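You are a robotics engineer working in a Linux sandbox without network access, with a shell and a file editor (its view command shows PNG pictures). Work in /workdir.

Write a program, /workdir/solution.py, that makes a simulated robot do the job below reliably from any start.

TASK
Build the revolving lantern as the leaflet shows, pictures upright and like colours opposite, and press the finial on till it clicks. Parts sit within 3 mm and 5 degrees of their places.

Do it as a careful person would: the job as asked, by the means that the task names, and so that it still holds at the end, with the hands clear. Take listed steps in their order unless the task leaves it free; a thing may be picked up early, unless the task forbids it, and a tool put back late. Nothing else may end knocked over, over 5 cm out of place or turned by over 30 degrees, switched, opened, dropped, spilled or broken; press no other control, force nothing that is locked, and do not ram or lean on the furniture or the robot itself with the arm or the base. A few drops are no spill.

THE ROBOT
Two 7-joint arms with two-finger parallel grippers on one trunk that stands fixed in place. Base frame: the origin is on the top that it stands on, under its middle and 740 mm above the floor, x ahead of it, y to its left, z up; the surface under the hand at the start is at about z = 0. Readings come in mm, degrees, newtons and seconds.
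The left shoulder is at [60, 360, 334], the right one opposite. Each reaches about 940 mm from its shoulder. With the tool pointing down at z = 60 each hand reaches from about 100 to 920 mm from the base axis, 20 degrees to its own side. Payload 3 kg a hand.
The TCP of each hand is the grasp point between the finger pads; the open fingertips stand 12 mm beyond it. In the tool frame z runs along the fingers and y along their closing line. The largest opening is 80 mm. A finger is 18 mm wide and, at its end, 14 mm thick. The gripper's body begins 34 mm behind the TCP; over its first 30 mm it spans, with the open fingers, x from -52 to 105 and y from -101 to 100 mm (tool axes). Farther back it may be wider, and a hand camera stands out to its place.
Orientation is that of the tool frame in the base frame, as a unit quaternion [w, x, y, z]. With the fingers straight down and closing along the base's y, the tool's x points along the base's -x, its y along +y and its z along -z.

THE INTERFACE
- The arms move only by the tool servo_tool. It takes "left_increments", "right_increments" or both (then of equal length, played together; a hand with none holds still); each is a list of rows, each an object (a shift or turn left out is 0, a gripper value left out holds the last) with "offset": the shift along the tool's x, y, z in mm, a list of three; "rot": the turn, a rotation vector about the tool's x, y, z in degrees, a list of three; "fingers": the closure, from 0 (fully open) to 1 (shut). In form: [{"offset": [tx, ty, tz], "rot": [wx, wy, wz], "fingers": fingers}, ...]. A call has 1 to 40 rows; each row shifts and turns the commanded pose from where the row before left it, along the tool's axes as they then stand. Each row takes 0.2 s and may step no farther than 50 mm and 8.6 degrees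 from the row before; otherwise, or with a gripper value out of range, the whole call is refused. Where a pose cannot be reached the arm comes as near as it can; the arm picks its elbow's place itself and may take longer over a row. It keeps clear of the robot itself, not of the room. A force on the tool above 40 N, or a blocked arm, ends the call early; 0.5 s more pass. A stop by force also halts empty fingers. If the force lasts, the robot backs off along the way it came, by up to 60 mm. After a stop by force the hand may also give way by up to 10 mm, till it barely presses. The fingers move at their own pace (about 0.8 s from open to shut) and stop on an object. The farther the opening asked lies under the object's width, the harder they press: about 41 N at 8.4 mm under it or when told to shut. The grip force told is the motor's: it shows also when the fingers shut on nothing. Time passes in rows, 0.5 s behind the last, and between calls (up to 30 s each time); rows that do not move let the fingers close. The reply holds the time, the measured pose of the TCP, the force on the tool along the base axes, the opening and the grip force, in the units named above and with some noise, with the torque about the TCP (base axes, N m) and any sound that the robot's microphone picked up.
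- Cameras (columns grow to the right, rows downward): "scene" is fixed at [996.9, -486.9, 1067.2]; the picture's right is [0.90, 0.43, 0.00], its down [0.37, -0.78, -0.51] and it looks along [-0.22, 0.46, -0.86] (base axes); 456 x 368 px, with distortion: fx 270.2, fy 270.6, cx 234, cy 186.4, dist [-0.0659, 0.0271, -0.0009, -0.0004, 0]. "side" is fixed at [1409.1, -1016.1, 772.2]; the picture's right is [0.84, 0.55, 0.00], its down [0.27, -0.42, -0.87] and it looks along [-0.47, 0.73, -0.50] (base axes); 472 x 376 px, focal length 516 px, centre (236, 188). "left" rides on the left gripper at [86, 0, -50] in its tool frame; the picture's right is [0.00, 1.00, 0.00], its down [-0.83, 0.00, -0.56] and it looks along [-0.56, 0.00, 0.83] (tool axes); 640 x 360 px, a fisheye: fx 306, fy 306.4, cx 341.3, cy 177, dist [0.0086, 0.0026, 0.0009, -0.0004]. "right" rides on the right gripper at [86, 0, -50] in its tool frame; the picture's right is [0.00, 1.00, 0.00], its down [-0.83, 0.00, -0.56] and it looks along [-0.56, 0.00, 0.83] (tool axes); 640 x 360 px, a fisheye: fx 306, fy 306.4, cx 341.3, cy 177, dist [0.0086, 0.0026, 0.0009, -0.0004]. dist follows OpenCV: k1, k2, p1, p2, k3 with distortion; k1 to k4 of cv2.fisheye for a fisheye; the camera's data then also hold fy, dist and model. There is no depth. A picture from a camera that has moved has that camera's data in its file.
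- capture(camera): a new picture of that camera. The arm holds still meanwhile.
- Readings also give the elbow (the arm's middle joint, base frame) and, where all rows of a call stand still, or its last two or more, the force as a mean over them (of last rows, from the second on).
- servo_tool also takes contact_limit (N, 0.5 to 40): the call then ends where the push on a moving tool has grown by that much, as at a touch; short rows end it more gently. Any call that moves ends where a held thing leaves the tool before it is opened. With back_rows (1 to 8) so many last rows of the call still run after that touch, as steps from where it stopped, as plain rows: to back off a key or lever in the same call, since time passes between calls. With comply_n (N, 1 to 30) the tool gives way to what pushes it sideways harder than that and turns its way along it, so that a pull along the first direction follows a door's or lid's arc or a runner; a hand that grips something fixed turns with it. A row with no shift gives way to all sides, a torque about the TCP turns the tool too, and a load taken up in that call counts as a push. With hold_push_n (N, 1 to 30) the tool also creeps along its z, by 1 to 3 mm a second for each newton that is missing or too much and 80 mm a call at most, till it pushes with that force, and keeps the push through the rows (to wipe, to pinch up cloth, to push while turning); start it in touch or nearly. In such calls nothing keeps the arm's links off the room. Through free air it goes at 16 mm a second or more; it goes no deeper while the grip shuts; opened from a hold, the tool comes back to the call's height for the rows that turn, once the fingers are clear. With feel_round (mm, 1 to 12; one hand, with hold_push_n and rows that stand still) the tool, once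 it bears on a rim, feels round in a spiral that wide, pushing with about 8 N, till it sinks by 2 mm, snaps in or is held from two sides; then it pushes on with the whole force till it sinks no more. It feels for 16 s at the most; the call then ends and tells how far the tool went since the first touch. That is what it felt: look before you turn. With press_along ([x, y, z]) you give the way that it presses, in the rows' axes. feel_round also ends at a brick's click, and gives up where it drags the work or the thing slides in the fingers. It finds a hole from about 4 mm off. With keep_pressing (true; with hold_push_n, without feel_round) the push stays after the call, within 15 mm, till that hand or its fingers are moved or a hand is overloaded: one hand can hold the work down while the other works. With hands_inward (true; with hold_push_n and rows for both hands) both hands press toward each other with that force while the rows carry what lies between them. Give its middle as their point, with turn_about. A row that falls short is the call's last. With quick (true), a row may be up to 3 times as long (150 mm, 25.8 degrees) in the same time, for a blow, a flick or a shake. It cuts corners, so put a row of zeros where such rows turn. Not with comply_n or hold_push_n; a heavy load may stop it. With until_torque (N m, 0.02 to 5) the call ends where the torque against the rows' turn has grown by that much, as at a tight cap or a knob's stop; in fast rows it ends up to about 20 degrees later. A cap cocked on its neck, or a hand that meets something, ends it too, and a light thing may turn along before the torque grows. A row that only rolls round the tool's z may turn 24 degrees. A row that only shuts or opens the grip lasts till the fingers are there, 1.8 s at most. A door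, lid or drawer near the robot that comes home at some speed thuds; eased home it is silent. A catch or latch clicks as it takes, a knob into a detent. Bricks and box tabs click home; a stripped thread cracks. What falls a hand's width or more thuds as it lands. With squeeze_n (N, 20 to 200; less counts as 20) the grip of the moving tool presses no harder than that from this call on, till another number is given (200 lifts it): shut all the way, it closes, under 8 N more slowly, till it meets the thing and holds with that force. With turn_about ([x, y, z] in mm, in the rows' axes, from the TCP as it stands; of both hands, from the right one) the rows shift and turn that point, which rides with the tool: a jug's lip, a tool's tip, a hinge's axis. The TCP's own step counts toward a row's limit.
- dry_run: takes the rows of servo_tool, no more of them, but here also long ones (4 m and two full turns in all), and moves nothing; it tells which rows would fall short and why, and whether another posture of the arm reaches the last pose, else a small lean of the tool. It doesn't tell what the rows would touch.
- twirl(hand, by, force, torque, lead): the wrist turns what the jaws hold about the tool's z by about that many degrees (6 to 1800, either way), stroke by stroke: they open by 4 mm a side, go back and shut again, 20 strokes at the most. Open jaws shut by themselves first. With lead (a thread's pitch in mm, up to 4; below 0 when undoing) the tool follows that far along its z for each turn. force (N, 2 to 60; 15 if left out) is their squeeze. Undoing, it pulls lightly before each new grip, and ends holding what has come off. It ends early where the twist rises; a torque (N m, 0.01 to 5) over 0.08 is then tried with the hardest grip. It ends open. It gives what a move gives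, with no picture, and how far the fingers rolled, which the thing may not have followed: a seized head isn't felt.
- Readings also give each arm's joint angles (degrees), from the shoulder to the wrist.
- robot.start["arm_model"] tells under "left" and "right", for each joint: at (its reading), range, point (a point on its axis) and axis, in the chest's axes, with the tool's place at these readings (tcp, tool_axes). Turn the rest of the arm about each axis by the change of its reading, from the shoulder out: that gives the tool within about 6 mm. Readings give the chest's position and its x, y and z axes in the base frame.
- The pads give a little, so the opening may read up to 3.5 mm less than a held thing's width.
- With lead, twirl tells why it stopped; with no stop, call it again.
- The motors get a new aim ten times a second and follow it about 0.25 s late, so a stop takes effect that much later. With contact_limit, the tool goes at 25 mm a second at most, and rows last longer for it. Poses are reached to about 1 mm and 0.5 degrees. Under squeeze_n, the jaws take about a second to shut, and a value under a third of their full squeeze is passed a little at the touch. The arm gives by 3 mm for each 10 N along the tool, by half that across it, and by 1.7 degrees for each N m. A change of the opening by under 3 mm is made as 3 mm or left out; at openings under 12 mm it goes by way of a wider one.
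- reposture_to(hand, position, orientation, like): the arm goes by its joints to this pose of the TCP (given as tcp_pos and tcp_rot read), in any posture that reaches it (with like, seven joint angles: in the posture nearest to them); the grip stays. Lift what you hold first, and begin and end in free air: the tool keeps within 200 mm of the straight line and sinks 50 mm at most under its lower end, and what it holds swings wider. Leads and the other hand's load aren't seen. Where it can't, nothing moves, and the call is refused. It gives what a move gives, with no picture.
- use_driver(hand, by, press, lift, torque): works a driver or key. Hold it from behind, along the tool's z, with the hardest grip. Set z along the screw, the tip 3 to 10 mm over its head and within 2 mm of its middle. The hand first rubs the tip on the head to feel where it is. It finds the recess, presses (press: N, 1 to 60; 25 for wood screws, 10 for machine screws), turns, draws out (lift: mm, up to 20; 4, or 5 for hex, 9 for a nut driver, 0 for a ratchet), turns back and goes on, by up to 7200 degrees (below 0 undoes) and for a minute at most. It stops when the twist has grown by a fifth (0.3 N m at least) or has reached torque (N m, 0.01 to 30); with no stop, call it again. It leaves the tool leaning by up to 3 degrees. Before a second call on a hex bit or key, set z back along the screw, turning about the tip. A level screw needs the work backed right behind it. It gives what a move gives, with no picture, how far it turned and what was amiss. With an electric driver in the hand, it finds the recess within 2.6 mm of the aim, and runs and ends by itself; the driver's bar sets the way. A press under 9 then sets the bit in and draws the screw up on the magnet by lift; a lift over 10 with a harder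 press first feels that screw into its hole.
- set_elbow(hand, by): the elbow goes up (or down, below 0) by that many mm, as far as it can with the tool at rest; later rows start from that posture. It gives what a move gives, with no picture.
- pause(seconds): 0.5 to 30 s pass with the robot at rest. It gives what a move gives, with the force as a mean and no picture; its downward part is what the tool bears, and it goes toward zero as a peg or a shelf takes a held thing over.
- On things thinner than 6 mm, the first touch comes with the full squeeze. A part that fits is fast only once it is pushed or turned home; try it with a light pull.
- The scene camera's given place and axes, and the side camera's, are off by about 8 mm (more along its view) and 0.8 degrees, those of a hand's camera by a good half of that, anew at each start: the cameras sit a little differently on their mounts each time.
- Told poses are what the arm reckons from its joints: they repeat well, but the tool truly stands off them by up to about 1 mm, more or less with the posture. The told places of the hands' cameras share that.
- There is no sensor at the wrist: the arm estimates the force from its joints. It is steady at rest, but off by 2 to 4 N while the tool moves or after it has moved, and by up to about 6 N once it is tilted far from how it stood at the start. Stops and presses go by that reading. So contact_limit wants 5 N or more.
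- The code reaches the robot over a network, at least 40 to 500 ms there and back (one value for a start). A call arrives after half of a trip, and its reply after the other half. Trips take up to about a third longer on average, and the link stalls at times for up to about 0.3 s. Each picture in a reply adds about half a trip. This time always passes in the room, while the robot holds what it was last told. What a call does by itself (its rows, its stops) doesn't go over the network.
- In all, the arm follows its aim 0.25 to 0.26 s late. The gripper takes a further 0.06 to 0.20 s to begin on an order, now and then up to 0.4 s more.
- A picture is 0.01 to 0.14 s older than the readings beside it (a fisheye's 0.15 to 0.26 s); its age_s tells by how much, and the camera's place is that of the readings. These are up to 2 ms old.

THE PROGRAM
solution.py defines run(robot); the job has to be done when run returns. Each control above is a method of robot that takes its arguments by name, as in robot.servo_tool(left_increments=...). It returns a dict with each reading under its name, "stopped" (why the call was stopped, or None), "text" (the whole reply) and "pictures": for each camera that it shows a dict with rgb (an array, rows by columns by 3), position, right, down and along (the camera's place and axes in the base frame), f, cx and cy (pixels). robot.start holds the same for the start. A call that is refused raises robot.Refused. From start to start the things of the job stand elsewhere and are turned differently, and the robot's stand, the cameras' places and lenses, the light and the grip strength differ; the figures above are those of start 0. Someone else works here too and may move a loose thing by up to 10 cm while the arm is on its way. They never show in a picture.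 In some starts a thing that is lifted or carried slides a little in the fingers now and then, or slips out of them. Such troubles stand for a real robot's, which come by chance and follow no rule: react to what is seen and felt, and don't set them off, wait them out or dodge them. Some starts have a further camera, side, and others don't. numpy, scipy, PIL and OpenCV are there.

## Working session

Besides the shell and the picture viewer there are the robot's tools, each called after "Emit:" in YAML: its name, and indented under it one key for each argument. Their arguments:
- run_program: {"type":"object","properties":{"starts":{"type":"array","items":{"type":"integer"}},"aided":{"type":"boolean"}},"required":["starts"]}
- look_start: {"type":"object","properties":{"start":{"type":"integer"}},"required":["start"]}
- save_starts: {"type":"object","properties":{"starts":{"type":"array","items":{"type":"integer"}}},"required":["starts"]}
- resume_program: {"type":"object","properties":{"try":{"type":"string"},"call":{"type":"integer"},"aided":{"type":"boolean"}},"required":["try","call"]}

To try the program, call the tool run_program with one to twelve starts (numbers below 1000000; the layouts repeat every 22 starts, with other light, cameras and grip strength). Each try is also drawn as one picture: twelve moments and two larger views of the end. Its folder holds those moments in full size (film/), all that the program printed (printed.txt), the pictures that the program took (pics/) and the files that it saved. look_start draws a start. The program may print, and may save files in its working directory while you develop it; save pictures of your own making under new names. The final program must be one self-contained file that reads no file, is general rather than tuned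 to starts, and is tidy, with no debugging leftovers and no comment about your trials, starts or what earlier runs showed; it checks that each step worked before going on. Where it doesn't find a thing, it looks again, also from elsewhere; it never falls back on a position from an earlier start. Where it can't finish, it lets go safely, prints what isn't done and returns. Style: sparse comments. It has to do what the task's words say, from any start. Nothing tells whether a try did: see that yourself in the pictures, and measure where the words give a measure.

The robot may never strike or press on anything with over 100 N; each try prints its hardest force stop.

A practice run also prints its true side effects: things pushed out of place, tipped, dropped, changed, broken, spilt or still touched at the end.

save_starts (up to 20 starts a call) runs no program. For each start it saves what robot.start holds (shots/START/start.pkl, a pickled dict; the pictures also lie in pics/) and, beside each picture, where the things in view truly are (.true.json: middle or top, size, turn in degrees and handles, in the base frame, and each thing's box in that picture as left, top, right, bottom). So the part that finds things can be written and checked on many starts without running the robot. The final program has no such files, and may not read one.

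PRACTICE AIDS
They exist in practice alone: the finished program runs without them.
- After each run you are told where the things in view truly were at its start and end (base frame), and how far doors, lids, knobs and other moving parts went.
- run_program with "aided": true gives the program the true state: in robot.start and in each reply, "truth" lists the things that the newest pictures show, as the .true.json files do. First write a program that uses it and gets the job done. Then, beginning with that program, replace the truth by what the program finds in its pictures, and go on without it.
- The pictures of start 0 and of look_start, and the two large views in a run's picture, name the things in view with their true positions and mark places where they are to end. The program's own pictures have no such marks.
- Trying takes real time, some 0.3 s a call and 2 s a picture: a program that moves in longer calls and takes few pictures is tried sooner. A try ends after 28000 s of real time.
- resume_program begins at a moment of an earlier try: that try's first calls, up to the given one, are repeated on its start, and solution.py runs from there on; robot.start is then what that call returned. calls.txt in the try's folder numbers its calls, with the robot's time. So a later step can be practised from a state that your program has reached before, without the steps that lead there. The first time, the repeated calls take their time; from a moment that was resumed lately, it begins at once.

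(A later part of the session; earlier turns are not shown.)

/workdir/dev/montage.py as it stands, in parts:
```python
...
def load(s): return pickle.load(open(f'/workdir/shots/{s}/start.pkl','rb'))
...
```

View /workdir/view/side0.png

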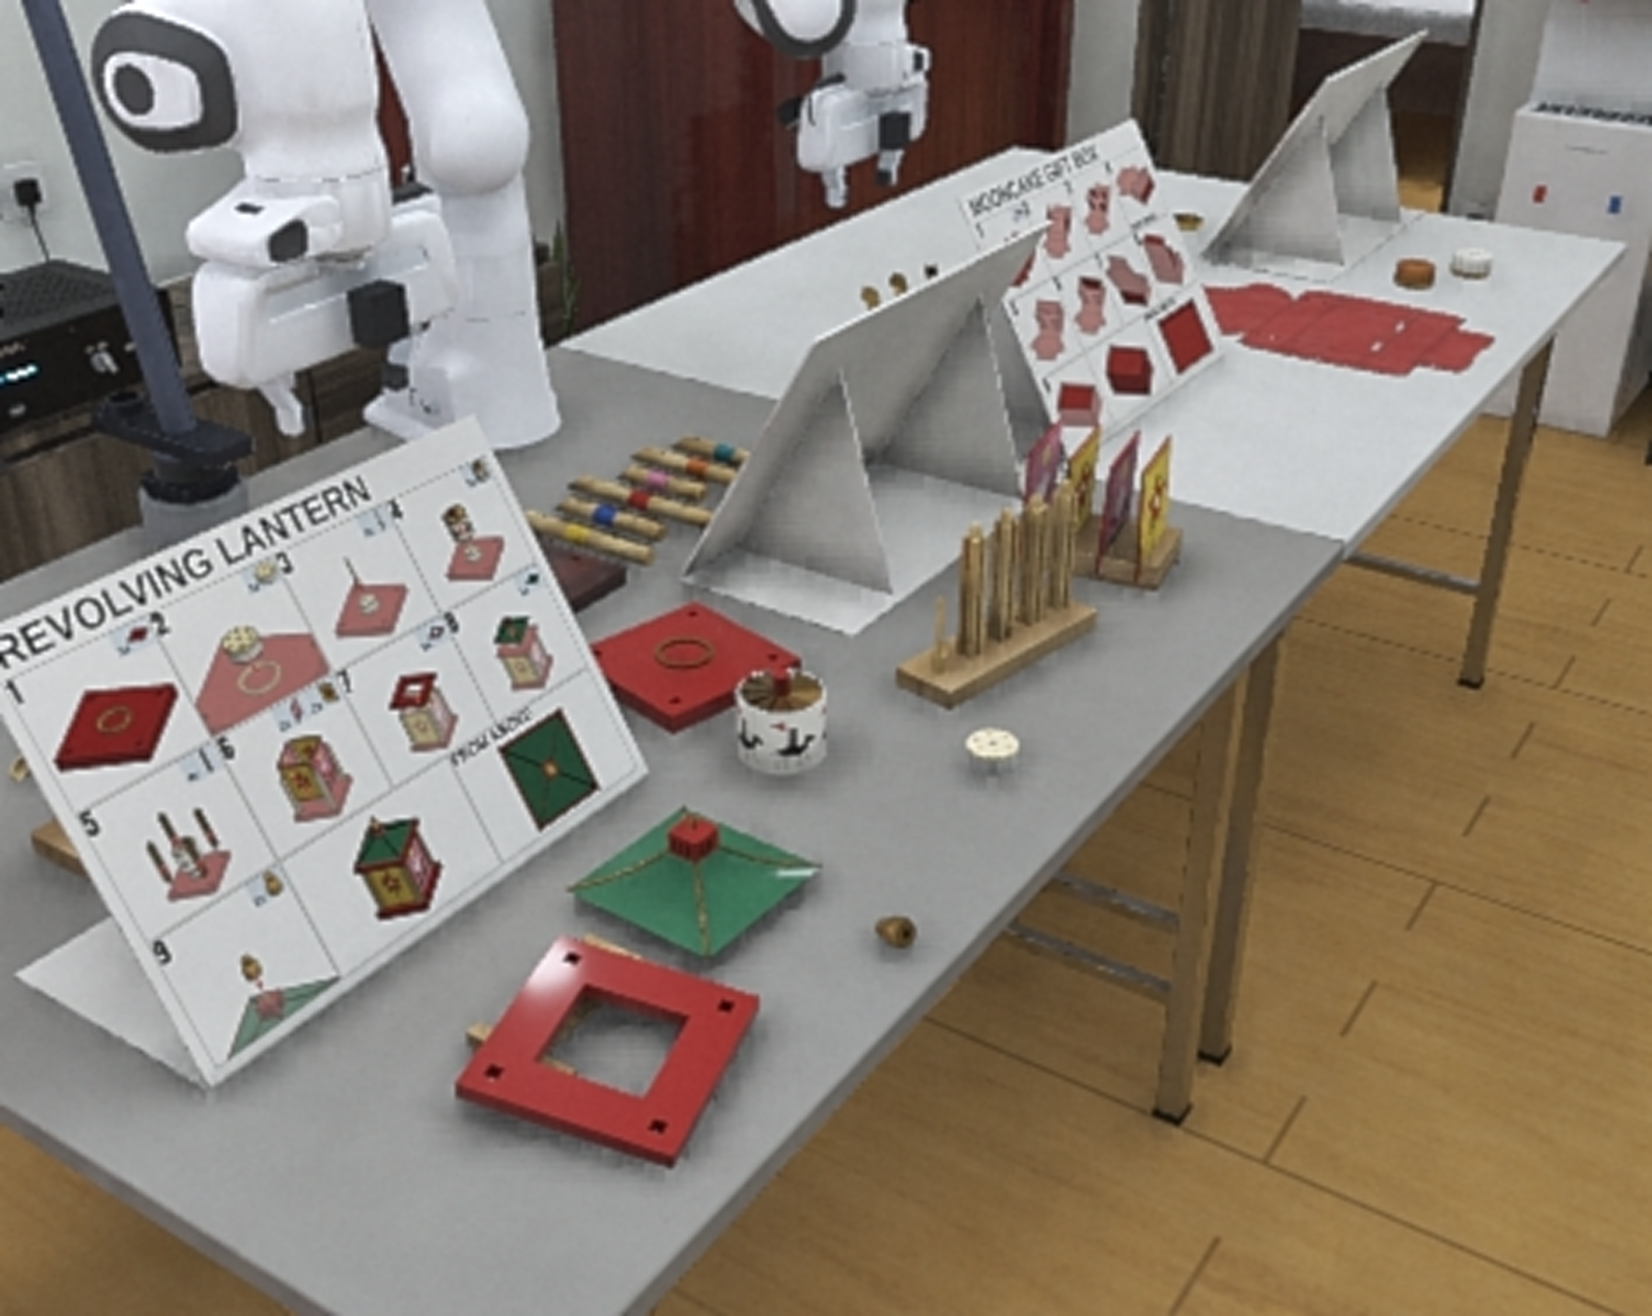

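View /workdir/view/m_scene0.png

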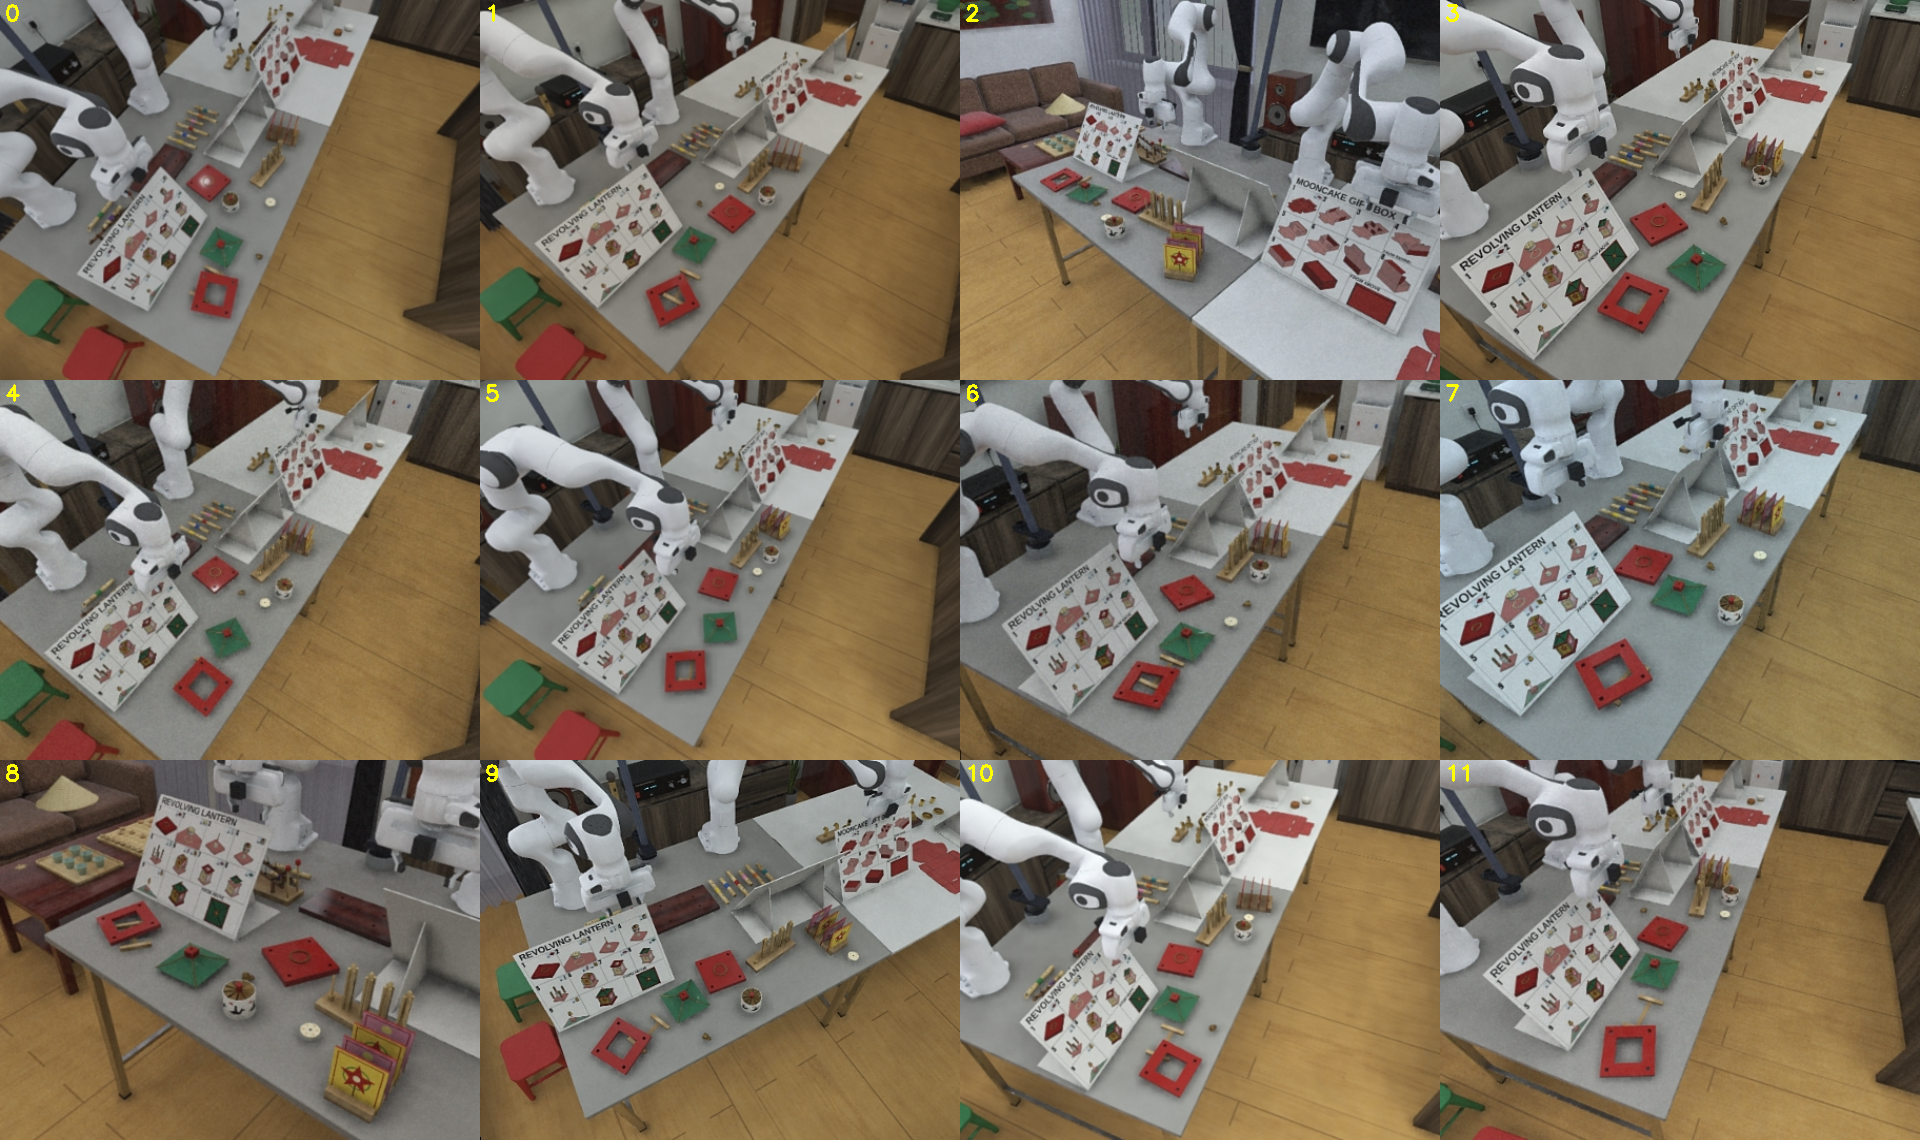

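View /workdir/view/m_side0.png

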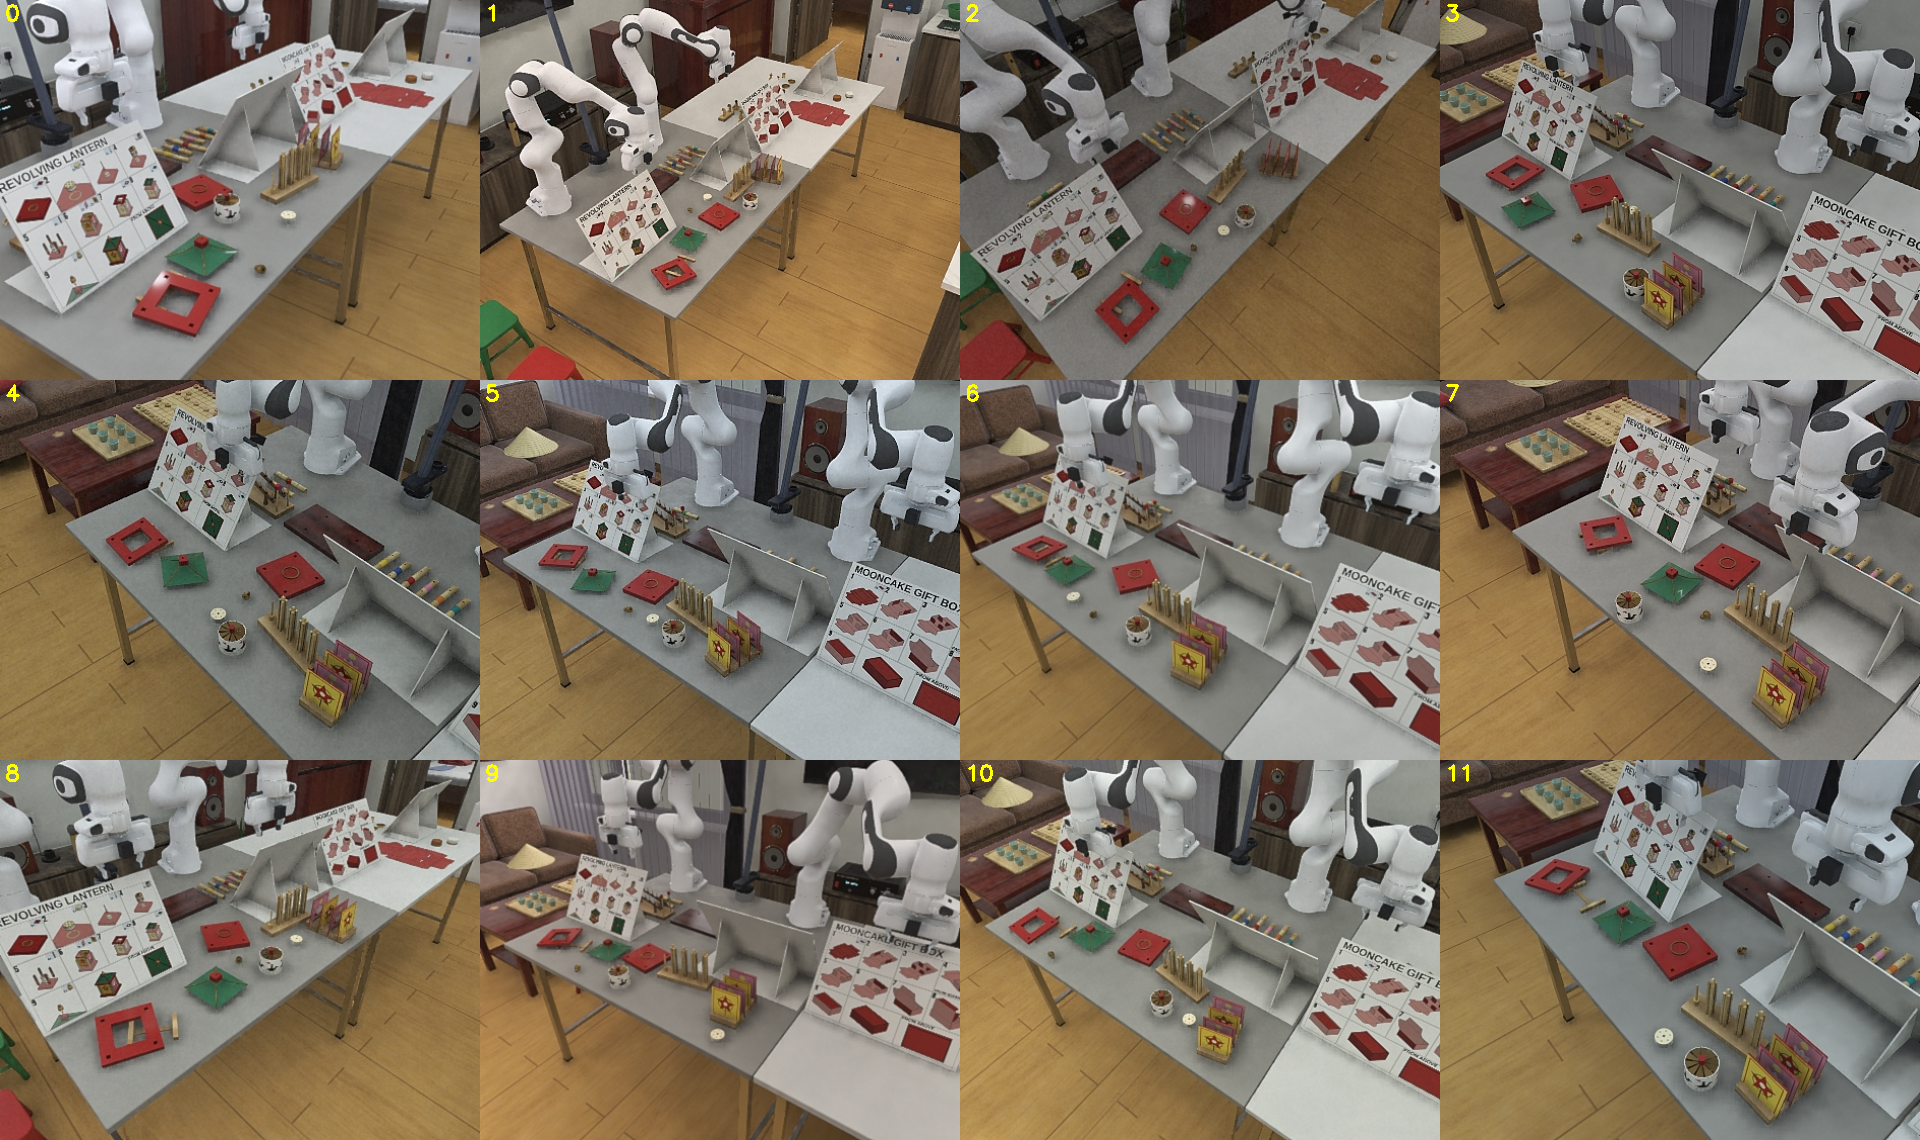

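```bash
cd /workdir; cat > dev/tab.py <<'E'
import json,glob,pickle
def truth(s):
    T={}
    for c in ['scene','side','left','right']:
        try: d=json.load(open(f'/workdir/shots/{s}/pics/000_{c}.true.json'))
        except: continue
        for e in d['things']:
            T[(e['name'],tuple(e['centre']))]=e
    return list(T.values())
if __name__=='__main__':
  names=['lantern base','lantern light','spindle','paper drum','grooved post','yellow lantern panel','pink lantern panel','top frame','lantern roof','finial']
  for n in names:
    print(n)
    for s in range(24):
        print(' ',s,' | '.join(f"{[int(x) for x in e['centre']]} y{e['yaw']:.0f} t{e['tilt']}" for e in truth(s) if e['name']==n), set(tuple(e['size']) for e in truth(s) if e['name']==n) if s<2 else '')
  print(set(e['name'] for s in range(24) for e in truth(s)))
  for s in range(24):
    d=pickle.load(open(f'/workdir/shots/{s}/start.pkl','rb'))
    print(s,d['left_tcp_pos'],d['right_tcp_pos'],d['chest position'])
E
python3 dev/tab.py
```

```text
lantern base
  0 [571, 37, 11] y76 t0 {(140.0, 140.0, 22.0)}
  1 [765, -9, 11] y83 t0 {(140.0, 140.0, 22.0)}
  2 [687, -79, 11] y96 t0 
  3 [647, -55, 11] y-116 t0 
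  4 [573, -8, 11] y-100 t0 
  5 [715, -62, 11] y99 t0 
  6 [654, 48, 11] y61 t0 
  7 [584, -95, 11] y8 t0 
  8 [622, 99, 11] y-119 t0 
  9 [701, -13, 11] y84 t0 
  10 [670, -1, 11] y-83 t0 
  11 [700, -3, 11] y83 t0 
  12 [629, -18, 11] y-173 t0 
  13 [606, -115, 11] y62 t0 
  14 [738, -70, 11] y-3 t0 
  15 [617, -154, 11] y112 t0 
  16 [627, 5, 11] y-3 t0 
  17 [684, 18, 11] y80 t0 
  18 [713, 13, 11] y87 t0 
  19 [794, 111, 11] y94 t0 
  20 [737, 15, 11] y89 t0 
  21 [727, 5, 11] y6 t0 
  22 [571, 37, 11] y76 t0 
  23 [765, -9, 11] y83 t0 
lantern light
  0 [854, 60, 9] y71 t0 {(40.0, 40.0, 18.0)}
  1 [638, 82, 9] y44 t0 {(40.0, 40.0, 18.0)}
  2 [847, -47, 9] y-130 t0 
  3 [641, 100, 9] y-115 t0 
  4 [824, -20, 9] y-155 t0 
  5 [836, 76, 9] y-2 t0 
  6 [859, -20, 9] y-86 t0 
  7 [890, 124, 9] y-115 t0 
  8 [808, 253, 9] y117 t0 
  9 [891, 448, 9] y-101 t0 
  10 [829, 328, 9] y37 t0 
  11 [890, 178, 9] y-149 t0 
  12 [839, 212, 9] y-17 t0 
  13 [845, 192, 9] y-132 t0 
  14 [899, 125, 9] y-176 t0 
  15 [819, 7, 9] y-92 t0 
  16 [852, 305, 9] y28 t0 
  17 [885, 166, 9] y114 t0 
  18 [883, 262, 9] y-40 t0 
  19 [918, 142, 9] y132 t0 
  20 [878, -51, 9] y-69 t0 
  21 [849, 8, 9] y155 t0 
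  22 [854, 60, 9] y71 t0 
  23 [638, 83, 9] y44 t0 
spindle
  0 [762, 134, 47] y79 t0 {(14.0, 14.0, 81.0)}
  1 [732, 145, 47] y89 t0 {(14.0, 14.0, 81.0)}
  2 [728, 48, 47] y98 t0 
  3 [733, 87, 47] y94 t0 
  4 [731, 84, 47] y83 t0 
  5 [734, 82, 47] y84 t0 
  6 [731, 197, 47] y90 t0 
  7 [701, 46, 47] y89 t0 
  8 [706, 237, 47] y86 t0 
  9 [736, 113, 47] y99 t0 
  10 [709, 134, 47] y83 t0 
  11 [780, 156, 47] y99 t0 
  12 [748, 125, 47] y95 t0 
  13 [719, 45, 47] y94 t0 
  14 [735, 72, 47] y94 t0 
  15 [727, -8, 47] y91 t0 
  16 [741, 156, 47] y101 t0 
  17 [757, 155, 47] y79 t0 
  18 [764, 134, 47] y103 t0 
  19 [726, 223, 47] y90 t0 
  20 [708, 139, 47] y66 t0 
  21 [719, 130, 47] y84 t0 
  22 [762, 134, 47] y79 t0 
  23 [732, 145, 47] y89 t0 
paper drum
  0 [709, -18, 36] y-92 t0 {(68.0, 68.0, 72.0)}
  1 [841, 147, 36] y-82 t0 {(68.0, 68.0, 72.0)}
  2 [868, 45, 36] y-163 t0 
  3 [861, 329, 36] y173 t0 
  4 [854, 73, 36] y127 t0 
  5 [853, 189, 36] y49 t0 
  6 [835, 261, 36] y-163 t0 
  7 [911, -147, 36] y-145 t0 
  8 [837, 92, 36] y-167 t0 
  9 [866, 14, 36] y85 t0 
  10 [837, 229, 36] y-146 t0 
  11 [882, 291, 36] y148 t0 
  12 [802, 28, 36] y-88 t0 
  13 [863, 95, 36] y-94 t0 
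  14 [891, 211, 36] y44 t0 
  15 [875, 158, 36] y42 t0 
  16 [880, 85, 36] y101 t0 
  17 [895, 267, 36] y76 t0 
  18 [870, -4, 36] y20 t0 
  19 [855, 261, 36] y-66 t0 
  20 [887, 97, 36] y122 t0 
  21 [909, 425, 36] y-100 t0 
  22 [709, -18, 36] y-92 t0 
  23 [841, 147, 36] y-82 t0 
grooved post
  0 [769, 173, 73] y79 t0 | [777, 212, 73] y79 t0 | [784, 252, 73] y79 t0 | [792, 291, 73] y79 t0 {(16.0, 16.0, 132.0)}
  1 [733, 185, 73] y89 t0 | [734, 225, 73] y89 t0 | [735, 265, 73] y89 t0 | [736, 305, 73] y89 t0 {(16.0, 16.0, 132.0)}
  2 [723, 87, 73] y98 t0 | [717, 127, 73] y98 t0 | [712, 167, 73] y98 t0 | [707, 206, 73] y98 t0 
  3 [730, 127, 73] y94 t0 | [727, 167, 73] y94 t0 | [725, 207, 73] y94 t0 | [722, 247, 73] y94 t0 
  4 [736, 124, 73] y83 t0 | [741, 164, 73] y83 t0 | [745, 203, 73] y83 t0 | [750, 243, 73] y83 t0 
  5 [738, 122, 73] y84 t0 | [742, 162, 73] y84 t0 | [746, 202, 73] y84 t0 | [750, 242, 73] y84 t0 
  6 [731, 237, 73] y90 t0 | [730, 277, 73] y90 t0 | [730, 317, 73] y90 t0 | [730, 357, 73] y90 t0 
  7 [702, 86, 73] y89 t0 | [703, 126, 73] y89 t0 | [703, 166, 73] y89 t0 | [704, 206, 73] y89 t0 
  8 [709, 277, 73] y86 t0 | [712, 317, 73] y86 t0 | [715, 357, 73] y86 t0 | [718, 397, 73] y86 t0 
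  9 [729, 152, 73] y99 t0 | [722, 192, 73] y99 t0 | [716, 231, 73] y99 t0 | [709, 271, 73] y99 t0 
  10 [714, 173, 73] y83 t0 | [719, 213, 73] y83 t0 | [724, 253, 73] y83 t0 | [729, 292, 73] y83 t0 
  11 [774, 196, 73] y99 t0 | [768, 235, 73] y99 t0 | [762, 275, 73] y99 t0 | [756, 314, 73] y99 t0 
  12 [744, 164, 73] y95 t0 | [741, 204, 73] y95 t0 | [737, 244, 73] y95 t0 | [733, 284, 73] y95 t0 
  13 [716, 85, 73] y94 t0 | [714, 125, 73] y94 t0 | [711, 165, 73] y94 t0 | [708, 205, 73] y94 t0 
  14 [732, 112, 73] y94 t0 | [729, 152, 73] y94 t0 | [727, 192, 73] y94 t0 | [724, 232, 73] y94 t0 
  15 [727, 32, 73] y91 t0 | [726, 72, 73] y91 t0 | [725, 112, 73] y91 t0 | [725, 152, 73] y91 t0 
  16 [733, 196, 73] y101 t0 | [725, 235, 73] y101 t0 | [717, 274, 73] y101 t0 | [709, 313, 73] y101 t0 
  17 [765, 194, 73] y79 t0 | [772, 233, 73] y79 t0 | [779, 272, 73] y79 t0 | [787, 312, 73] y79 t0 
  18 [755, 173, 73] y103 t0 | [746, 212, 73] y103 t0 | [738, 251, 73] y103 t0 | [729, 290, 73] y103 t0 
  19 [726, 263, 73] y90 t0 | [727, 303, 73] y90 t0 | [727, 343, 73] y90 t0 | [727, 383, 73] y90 t0 
  20 [725, 176, 73] y66 t0 | [741, 213, 73] y66 t0 | [757, 249, 73] y66 t0 | [773, 286, 73] y66 t0 
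  21 [723, 169, 73] y84 t0 | [727, 209, 73] y84 t0 | [731, 249, 73] y84 t0 | [735, 289, 73] y84 t0 
  22 [769, 173, 73] y79 t0 | [777, 212, 73] y79 t0 | [784, 252, 73] y79 t0 | [792, 291, 73] y79 t0 
  23 [733, 185, 73] y89 t0 | [734, 225, 73] y89 t0 | [735, 265, 73] y89 t0 | [736, 305, 73] y89 t0 
yellow lantern panel
  0 [813, 439, 63] y100 t2 | [742, 427, 63] y100 t2 {(96.0, 4.0, 109.0)}
  1 [852, 419, 63] y105 t2 | [783, 400, 63] y105 t2 {(96.0, 4.0, 109.0)}
  2 [859, 366, 63] y120 t2 | [797, 330, 63] y120 t2 
  3 [886, 430, 63] y89 t2 | [814, 431, 63] y89 t2 
  4 [823, 345, 63] y97 t2 | [752, 336, 63] y97 t2 
  5 [846, 363, 63] y80 t2 | [776, 376, 63] y80 t2 
  6 [849, 464, 63] y99 t2 | [778, 452, 63] y99 t2 
  7 [872, 308, 63] y86 t2 | [801, 312, 63] y86 t2 
  8 [897, 399, 63] y92 t2 | [825, 396, 63] y92 t2 
  9 [818, 427, 63] y94 t2 | [746, 422, 63] y94 t2 
  10 [873, 449, 63] y103 t2 | [803, 433, 63] y103 t2 
  11 [831, 402, 63] y90 t2 | [759, 403, 63] y90 t2 
  12 [825, 415, 63] y77 t2 | [756, 432, 63] y77 t2 
  13 [813, 296, 63] y69 t2 | [746, 322, 63] y69 t2 
  14 [813, 330, 63] y85 t2 | [742, 336, 63] y85 t2 
  15 [843, 327, 63] y100 t2 | [772, 314, 63] y100 t2 
  16 [826, 426, 63] y99 t2 | [755, 415, 63] y99 t2 
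  17 [825, 405, 63] y86 t2 | [753, 409, 63] y86 t2 
  18 [826, 394, 63] y72 t2 | [757, 416, 63] y72 t2 
  19 [839, 493, 63] y85 t2 | [767, 499, 63] y85 t2 
  20 [817, 433, 63] y101 t2 | [747, 420, 63] y101 t2 
  21 [830, 391, 63] y86 t2 | [759, 397, 63] y86 t2 
  22 [813, 439, 63] y100 t2 | [742, 427, 63] y100 t2 
  23 [852, 419, 63] y105 t2 | [783, 400, 63] y105 t2 
pink lantern panel
  0 [779, 433, 63] y100 t2 | [705, 421, 63] y100 t2 {(96.0, 4.0, 109.0)}
  1 [820, 410, 63] y105 t2 | [746, 391, 63] y105 t2 {(96.0, 4.0, 109.0)}
  2 [830, 349, 63] y120 t2 | [765, 311, 63] y120 t2 
  3 [852, 430, 63] y89 t2 | [776, 431, 63] y89 t2 
  4 [790, 341, 63] y97 t2 | [714, 331, 63] y97 t2 
  5 [813, 369, 63] y80 t2 | [738, 382, 63] y80 t2 
  6 [816, 459, 63] y99 t2 | [741, 446, 63] y99 t2 
  7 [839, 310, 63] y86 t2 | [763, 315, 63] y86 t2 
  8 [863, 398, 63] y92 t2 | [787, 395, 63] y92 t2 
  9 [784, 424, 63] y94 t2 | [708, 419, 63] y94 t2 
  10 [840, 442, 63] y103 t2 | [766, 425, 63] y103 t2 
  11 [797, 402, 63] y90 t2 | [721, 403, 63] y90 t2 
  12 [793, 423, 63] y77 t2 | [719, 441, 63] y77 t2 
  13 [781, 308, 63] y69 t2 | [710, 335, 63] y69 t2 
  14 [779, 333, 63] y85 t2 | [704, 339, 63] y85 t2 
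  15 [810, 321, 63] y100 t2 | [735, 307, 63] y100 t2 
  16 [792, 420, 63] y99 t2 | [717, 409, 63] y99 t2 
  17 [791, 407, 63] y86 t2 | [715, 412, 63] y86 t2 
  18 [794, 404, 63] y72 t2 | [721, 427, 63] y72 t2 
  19 [805, 496, 63] y85 t2 | [730, 503, 63] y85 t2 
  20 [784, 427, 63] y101 t2 | [709, 413, 63] y101 t2 
  21 [797, 394, 63] y86 t2 | [721, 400, 63] y86 t2 
  22 [779, 433, 63] y100 t2 | [705, 421, 63] y100 t2 
  23 [820, 410, 63] y105 t2 | [746, 391, 63] y105 t2 
top frame
  0 [827, -371, 16] y-76 t6 {(140.0, 140.0, 12.0)}
  1 [812, -425, 14] y-26 t6 {(140.0, 140.0, 12.0)}
  2 [815, -462, 14] y92 t6 
  3 [752, -344, 18] y-176 t0 
  4 [828, -411, 17] y-92 t9 
  5 [800, -457, 18] y33 t0 
  6 [771, -359, 14] y98 t6 
  7 [751, -462, 18] y64 t0 
  8 [779, -351, 14] y159 t6 
  9 [795, -424, 15] y-60 t5 
  10 [838, -427, 14] y-94 t6 
  11 [795, -473, 13] y22 t6 
  12 [807, -346, 18] y-172 t0 
  13 [821, -358, 14] y-20 t5 
  14 [797, -463, 14] y86 t6 
  15 [820, -532, 14] y-151 t6 
  16 [807, -414, 14] y-134 t6 
  17 [790, -425, 15] y-165 t7 
  18 [815, -333, 18] y175 t0 
  19 [849, -279, 14] y7 t6 
  20 [841, -395, 14] y1 t6 
  21 [811, -438, 15] y62 t5 
  22 [827, -371, 16] y-76 t6 
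  23 [812, -425, 14] y-26 t6 
lantern roof
  0 [762, -202, 31] y88 t0 {(126.0, 126.0, 62.0)}
  1 [737, -217, 31] y97 t0 {(126.0, 126.0, 62.0)}
  2 [794, -278, 31] y14 t0 
  3 [842, -158, 31] y-12 t0 
  4 [788, -222, 31] y60 t0 
  5 [821, -245, 31] y123 t0 
  6 [778, -159, 31] y89 t0 
  7 [751, -154, 31] y98 t0 
  8 [796, -88, 31] y95 t0 
  9 [747, -178, 31] y94 t0 
  10 [743, -200, 31] y89 t0 
  11 [748, -184, 31] y91 t0 
  12 [770, -184, 31] y89 t0 
  13 [822, -137, 31] y159 t0 
  14 [801, -244, 31] y81 t0 
  15 [816, -187, 31] y-116 t0 
  16 [751, -187, 31] y64 t0 
  17 [778, -154, 31] y-88 t0 
  18 [759, -158, 31] y-103 t0 
  19 [558, 139, 31] y76 t0 
  20 [753, -187, 31] y-85 t0 
  21 [831, -187, 31] y125 t0 
  22 [762, -202, 31] y88 t0 
  23 [737, -217, 31] y97 t0 
finial
  0 [905, -173, 9] y166 t109 {(21.0, 21.0, 30.0)}
  1 [629, -47, 9] y-27 t109 {(21.0, 21.0, 30.0)}
  2 [812, -167, 9] y159 t109 
  3 [834, 57, 9] y-19 t109 
  4 [716, -29, 9] y-152 t109 
  5 [854, -28, 9] y-72 t109 
  6 [862, 88, 9] y-146 t109 
  7 [776, 1, 9] y-17 t109 
  8 [749, 46, 9] y131 t109 
  9 [903, -175, 9] y35 t109 
  10 [900, -238, 9] y71 t109 
  11 [572, 96, 9] y-172 t109 
  12 [876, 89, 9] y126 t109 
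  13 [696, -416, 9] y19 t109 
  14 [880, -140, 9] y-35 t109 
  15 [820, -58, 9] y89 t109 
  16 [867, -242, 9] y-133 t109 
  17 [827, -32, 9] y174 t109 
  18 [890, 160, 9] y156 t109 
  19 [872, -45, 9] y-98 t109 
  20 [888, 223, 9] y-118 t109 
  21 [894, -57, 9] y-55 t109 
  22 [905, -173, 9] y166 t109 
  23 [629, -47, 9] y-27 t109 
{'lantern light', 'pink lantern panel', 'top frame', 'lantern roof', 'grooved post', 'lantern base', 'paper drum', 'finial', 'xylophone leaflet', 'lantern leaflet', 'spindle', 'gift box leaflet', 'yellow lantern panel', 'beater'}
0 [341.3, 671.5, 243.4] [484.1, -211.9, 314.9] [-0.0, 0.1, 334.2]
1 [343.2, 669.7, 347.1] [456.2, -165.0, 264.1] [-0.0, 0.0, 333.9]
2 [543.3, 799.5, 277.7] [441.1, -201.5, 241.5] [-0.1, -0.2, 334.0]
3 [332.9, 679.1, 307.7] [573.6, -227.2, 341.9] [-0.0, 0.0, 334.1]
4 [518.2, 825.5, 291.1] [579.6, -245.3, 242.2] [-0.1, -0.1, 333.9]
5 [355.9, 657.8, 334.2] [652.7, -200.7, 276.4] [-0.1, -0.1, 334.1]
6 [313.5, 694.3, 339.0] [652.1, -139.8, 282.5] [-0.1, 0.1, 333.7]
7 [649.7, 181.0, 304.4] [472.2, -219.3, 314.8] [-0.2, -0.0, 334.1]
8 [592.7, 332.9, 310.7] [503.5, -154.9, 290.6] [0.1, -0.1, 333.9]
9 [516.5, 827.3, 266.7] [548.9, -243.4, 341.7] [0.0, 0.1, 333.9]
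10 [334.5, 677.4, 245.1] [626.1, -233.3, 279.4] [-0.0, -0.1, 334.0]
11 [576.6, 287.2, 325.9] [604.7, -166.5, 291.2] [-0.2, -0.1, 333.9]
12 [346.2, 667.3, 248.8] [600.2, -162.5, 274.0] [0.0, 0.1, 334.0]
13 [588.7, 243.7, 264.8] [480.0, -263.1, 311.9] [0.1, -0.0, 334.0]
14 [524.9, 818.5, 249.9] [642.0, -181.7, 262.5] [-0.1, 0.0, 333.9]
15 [561.8, 777.7, 338.0] [599.4, -297.0, 347.4] [-0.0, -0.1, 334.0]
16 [341.9, 671.0, 243.5] [591.2, -153.9, 318.7] [0.0, -0.0, 333.9]
17 [330.7, 681.0, 248.1] [511.3, -123.1, 307.4] [0.1, 0.2, 333.7]
18 [503.7, 839.3, 281.6] [488.7, -166.8, 333.9] [-0.0, -0.0, 334.0]
19 [299.7, 704.7, 311.7] [601.3, -58.3, 270.2] [0.1, -0.0, 334.1]
20 [341.8, 671.4, 287.2] [593.1, -249.2, 338.7] [0.1, 0.1, 334.1]
21 [325.1, 685.4, 275.9] [567.5, -101.0, 348.9] [-0.2, 0.0, 334.1]
22 [341.3, 671.3, 304.3] [596.3, -144.6, 257.1] [0.0, 0.2, 334.0]
23 [343.2, 670.0, 275.9] [608.5, -247.9, 278.6] [0.0, 0.0, 334.0]
```

```bash
cd /workdir; cat > dev/tab2.py <<'E'
from tab import truth
for s in range(24):
    for e in truth(s):
        if 'leaflet' in e['name'] or e['name']=='beater': print(s,{k:v for k,v in e.items() if k!='box'})
E
cd dev; python3 tab2.py
```

```text
0 {'name': 'beater', 'centre': [405.0, -194.0, 63.0], 'size': [16.0, 16.0, 118.0], 'yaw': -90.0, 'tilt': 2, 'foot_top_z': [4.0, 122.0]}
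1 {'name': 'beater', 'centre': [405.0, -194.0, 63.0], 'size': [16.0, 16.0, 118.0], 'yaw': -90.0, 'tilt': 2, 'foot_top_z': [4.0, 122.0]}
2 {'name': 'beater', 'centre': [405.0, -294.0, 63.0], 'size': [16.0, 16.0, 118.0], 'yaw': -90.0, 'tilt': 2, 'foot_top_z': [4.0, 122.0]}
3 {'name': 'lantern leaflet', 'centre': [546.0, -381.0, 133.0], 'size': [420.0, 193.0, 265.0], 'yaw': 87.0, 'tilt': 0, 'foot_top_z': [0.0, 265.0]}
4 {'name': 'gift box leaflet', 'centre': [551.0, 770.0, 133.0], 'size': [420.0, 193.0, 265.0], 'yaw': 90.0, 'tilt': 0, 'foot_top_z': [0.0, 265.0]}
5 {'name': 'lantern leaflet', 'centre': [545.0, -424.0, 133.0], 'size': [420.0, 193.0, 265.0], 'yaw': 89.0, 'tilt': 0, 'foot_top_z': [0.0, 265.0]}
6 {'name': 'lantern leaflet', 'centre': [551.0, -330.0, 133.0], 'size': [420.0, 193.0, 265.0], 'yaw': 90.0, 'tilt': 0, 'foot_top_z': [0.0, 265.0]}
7 {'name': 'beater', 'centre': [405.0, -294.0, 63.0], 'size': [16.0, 16.0, 118.0], 'yaw': -90.0, 'tilt': 2, 'foot_top_z': [4.0, 122.0]}
8 {'name': 'beater', 'centre': [405.0, -94.0, 63.0], 'size': [16.0, 16.0, 118.0], 'yaw': -90.0, 'tilt': 2, 'foot_top_z': [4.0, 122.0]}
9 {'name': 'gift box leaflet', 'centre': [551.0, 820.0, 133.0], 'size': [420.0, 193.0, 265.0], 'yaw': 90.0, 'tilt': 0, 'foot_top_z': [0.0, 265.0]}
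10 {'name': 'lantern leaflet', 'centre': [556.0, -374.0, 133.0], 'size': [420.0, 193.0, 265.0], 'yaw': 88.0, 'tilt': 0, 'foot_top_z': [0.0, 265.0]}
11 {'name': 'lantern leaflet', 'centre': [551.0, -315.0, 133.0], 'size': [420.0, 193.0, 265.0], 'yaw': 88.0, 'tilt': 0, 'foot_top_z': [0.0, 265.0]}
12 {'name': 'beater', 'centre': [405.0, -194.0, 63.0], 'size': [16.0, 16.0, 118.0], 'yaw': -90.0, 'tilt': 2, 'foot_top_z': [4.0, 122.0]}
13 {'name': 'xylophone leaflet', 'centre': [559.0, 280.0, 133.0], 'size': [420.0, 193.0, 265.0], 'yaw': -90.0, 'tilt': 0, 'foot_top_z': [0.0, 265.0]}
14 {'name': 'gift box leaflet', 'centre': [551.0, 770.0, 133.0], 'size': [420.0, 193.0, 265.0], 'yaw': 90.0, 'tilt': 0, 'foot_top_z': [0.0, 265.0]}
15 {'name': 'gift box leaflet', 'centre': [551.0, 720.0, 133.0], 'size': [420.0, 193.0, 265.0], 'yaw': 90.0, 'tilt': 0, 'foot_top_z': [0.0, 265.0]}
16 {'name': 'beater', 'centre': [405.0, -194.0, 63.0], 'size': [16.0, 16.0, 118.0], 'yaw': -90.0, 'tilt': 2, 'foot_top_z': [4.0, 122.0]}
17 {'name': 'beater', 'centre': [405.0, -194.0, 63.0], 'size': [16.0, 16.0, 118.0], 'yaw': -90.0, 'tilt': 2, 'foot_top_z': [4.0, 122.0]}
18 {'name': 'gift box leaflet', 'centre': [551.0, 820.0, 133.0], 'size': [420.0, 193.0, 265.0], 'yaw': 90.0, 'tilt': 0, 'foot_top_z': [0.0, 265.0]}
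19 {'name': 'lantern leaflet', 'centre': [595.0, -250.0, 133.0], 'size': [420.0, 193.0, 265.0], 'yaw': 86.0, 'tilt': 0, 'foot_top_z': [0.0, 265.0]}
20 {'name': 'lantern leaflet', 'centre': [547.0, -370.0, 133.0], 'size': [420.0, 193.0, 265.0], 'yaw': 87.0, 'tilt': 0, 'foot_top_z': [0.0, 265.0]}
21 {'name': 'beater', 'centre': [405.0, -194.0, 63.0], 'size': [16.0, 16.0, 118.0], 'yaw': -90.0, 'tilt': 2, 'foot_top_z': [4.0, 122.0]}
22 {'name': 'lantern leaflet', 'centre': [547.0, -315.0, 133.0], 'size': [420.0, 193.0, 265.0], 'yaw': 90.0, 'tilt': 0, 'foot_top_z': [0.0, 265.0]}
23 {'name': 'lantern leaflet', 'centre': [539.0, -380.0, 133.0], 'size': [420.0, 193.0, 265.0], 'yaw': 89.0, 'tilt': 0, 'foot_top_z': [0.0, 265.0]}
```

View /workdir/view/m_scene1.png

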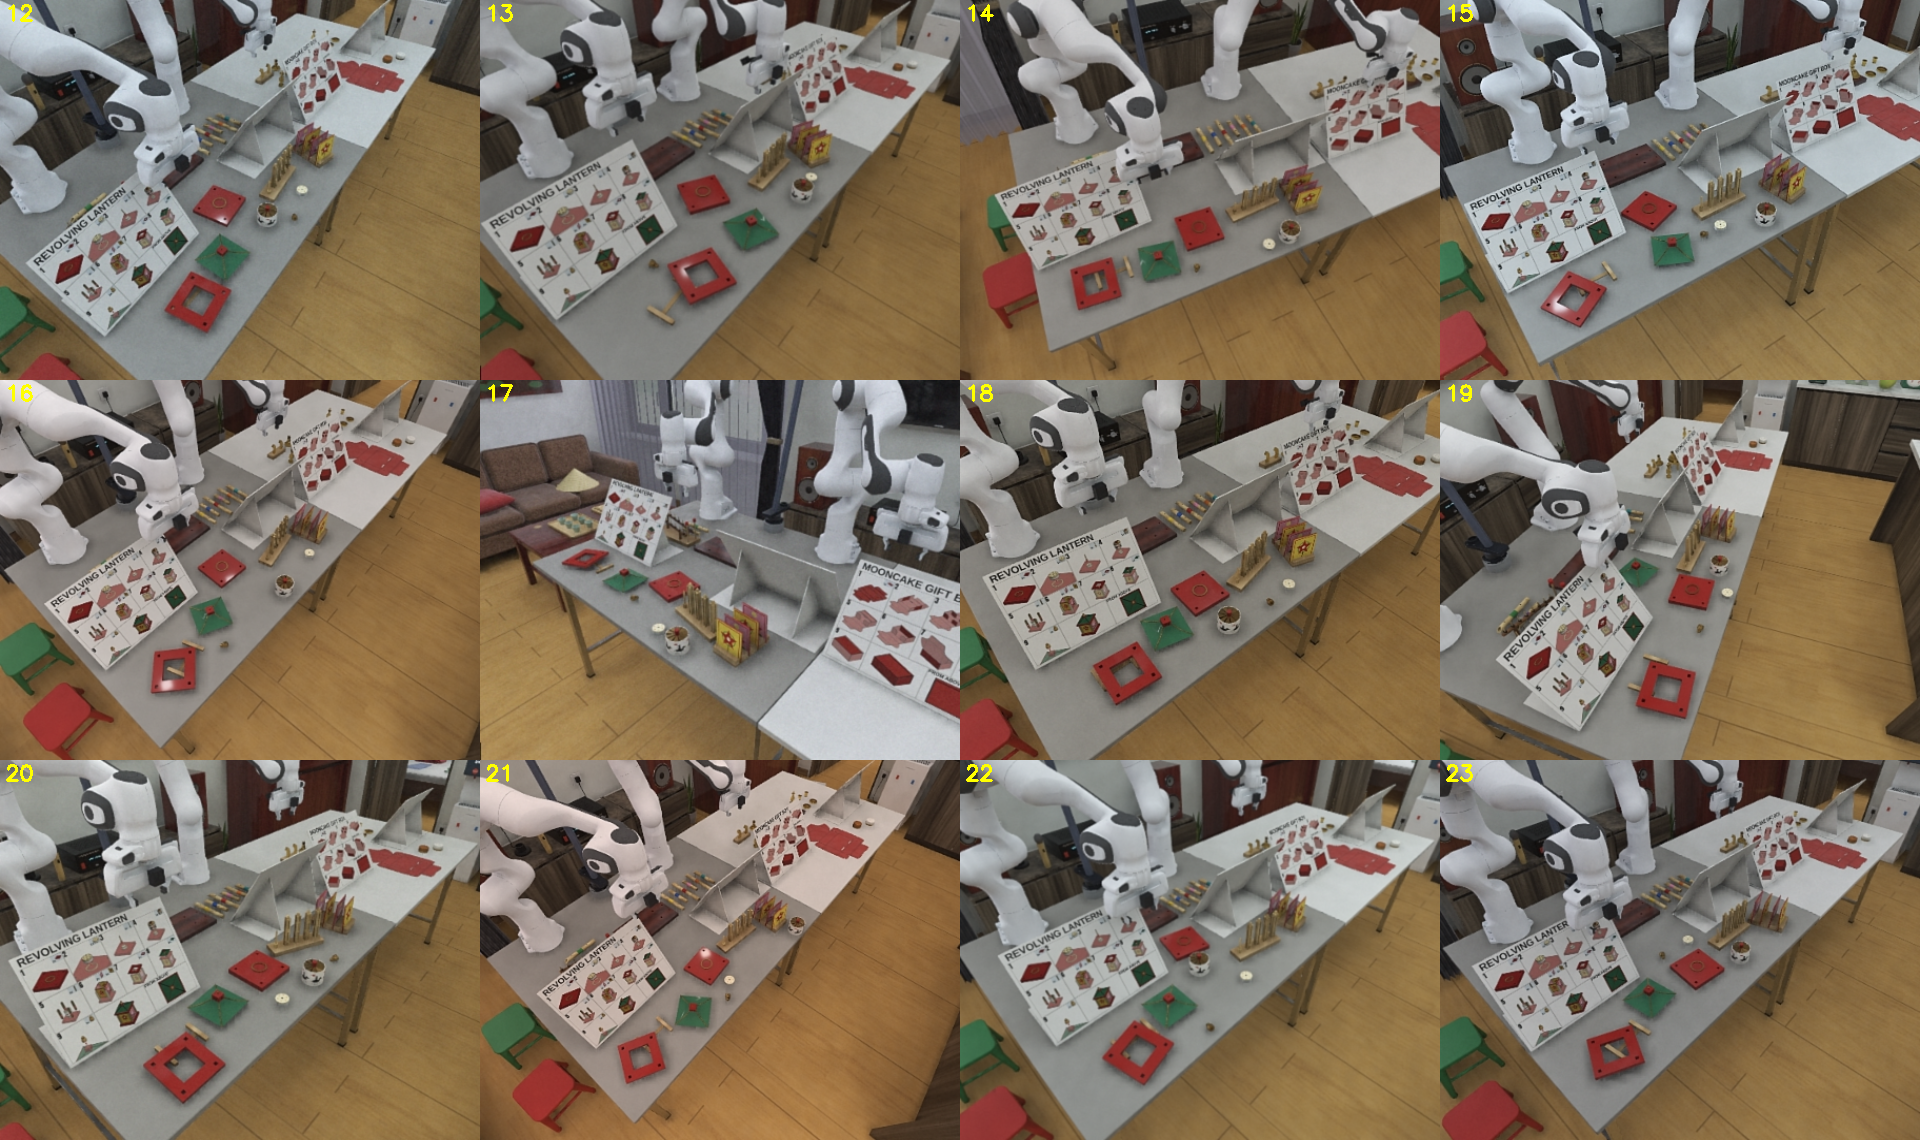

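```bash
cd /workdir; cat > dev/lib0.py <<'E'
import numpy as np, time, json, pickle
from scipy.spatial.transform import Rotation as Rot
def q2R(q): return Rot.from_quat([q[1],q[2],q[3],q[0]]).as_matrix()
DOWN=np.diag([-1.,1,-1])
def Rz(a): return Rot.from_euler('z',a,degrees=True).as_matrix()
def Ry(a): return Rot.from_euler('y',a,degrees=True).as_matrix()
def Rx(a): return Rot.from_euler('x',a,degrees=True).as_matrix()
def tool(yaw,tilt=0): return Rz(yaw)@Ry(-tilt)@DOWN
CAMP=np.array([86,0,-50.]); CAMA=np.array([-0.5628,0,0.8266])
class B:
    def __init__(s,robot):
        s.r=robot; s.last=robot.start; s.n=0; s.log=[]
    def pose(s,h): return np.array(s.last[h+'_tcp_pos'],float), q2R(s.last[h+'_tcp_rot'])
    def rows(s,p0,R0,p1,R1,step=45,rstep=8):
        rv=Rot.from_matrix(R0.T@R1).as_rotvec(degrees=True)
        n=int(max(1,np.ceil(np.linalg.norm(p1-p0)/step),np.ceil(np.linalg.norm(rv)/rstep)))
        out=[];R=R0
        for i in range(n):
            out.append({'offset':(R.T@(p1-p0)/n).tolist(),'rot':(rv/n).tolist()})
            R=R@Rot.from_rotvec(rv/n,degrees=True).as_matrix()
        return out
    def go(s,h,p,R=None,fingers=None,step=45,**kw):
        p0,R0=s.pose(h); p=np.array(p,float)
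        if R is None:R=R0
        rows=s.rows(p0,R0,p,R,step)
        if fingers is not None:
            for r in rows:r['fingers']=fingers
        while rows:
            s.last=s.r.servo_tool(**{h+'_increments':rows[:40]},**kw); rows=rows[40:]
            if s.last['stopped']: break
        p1,R1=s.pose(h)
        print('go',h,np.round(p,1),'err',np.round(p1-p,1),round(float(np.degrees(Rot.from_matrix(R.T@R1).magnitude())),2),s.last['stopped'],'F',s.last[h+'_ft_force'],'q',s.last[h+'_joint angles'],'t',s.last['time_s'],list(s.last.get('pictures',{})))
        return s.last
    def cap(s,h,tag=''):
        r=s.r.capture(camera=h); s.last=r if h+'_tcp_pos' in r or 'left_tcp_pos' in r else s.last
        s.log.append((tag,h,r)); print('cap',tag,h)
        return r['pictures'][h]
    def look(s,h,target,dist,R,tag=''):
        p=np.array(target,float)-R@CAMA*dist-R@CAMP
        s.go(h,p,R); s.r.pause(seconds=0.5); return s.cap(h,tag)
    def save(s): pickle.dump(s.log,open('log.pkl','wb'))
E
cat dev/lib0.py > solution.py; cat >> solution.py <<'E'
def run(robot):
    b=B(robot)
    print(robot.start.keys()); print(robot.start.get('truth'))
    print([a for a in dir(robot) if not a.startswith('_')])
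    p,R=b.pose('right')
    r=b.go('right',[p[0],p[1],420]); print(r['text']); print(r.keys())
    p,R=b.pose('left'); b.go('left',[p[0],p[1],420])
    b.go('right',[720,-370,400],tool(0,0)); b.cap('right','survey'); print(b.last['text']); print(b.last.keys())
    b.go('right',[720,-100,400],tool(0,0)); b.cap('right','survey')
    b.go('right',[720,-100,400],tool(0,-25)); b.cap('right','survey')
    b.go('right',[800,-200,200],tool(0,0)); b.cap('right','roof')
    b.go('right',[820,-370,150],tool(0,0)); b.cap('right','frame')
    b.go('right',[800,-370,400],tool(0,0))
    print(robot.dry_run(right_increments=[{'offset':[-200,0,0]}])['text'])
    b.go('left',[600,400,420],tool(0,0))
    b.go('left',[760,400,300],tool(0,0)); b.cap('left','panels')
    b.go('left',[760,230,250],tool(0,0)); b.cap('left','posts')
    b.save()
E
```

```text
(no output)
```

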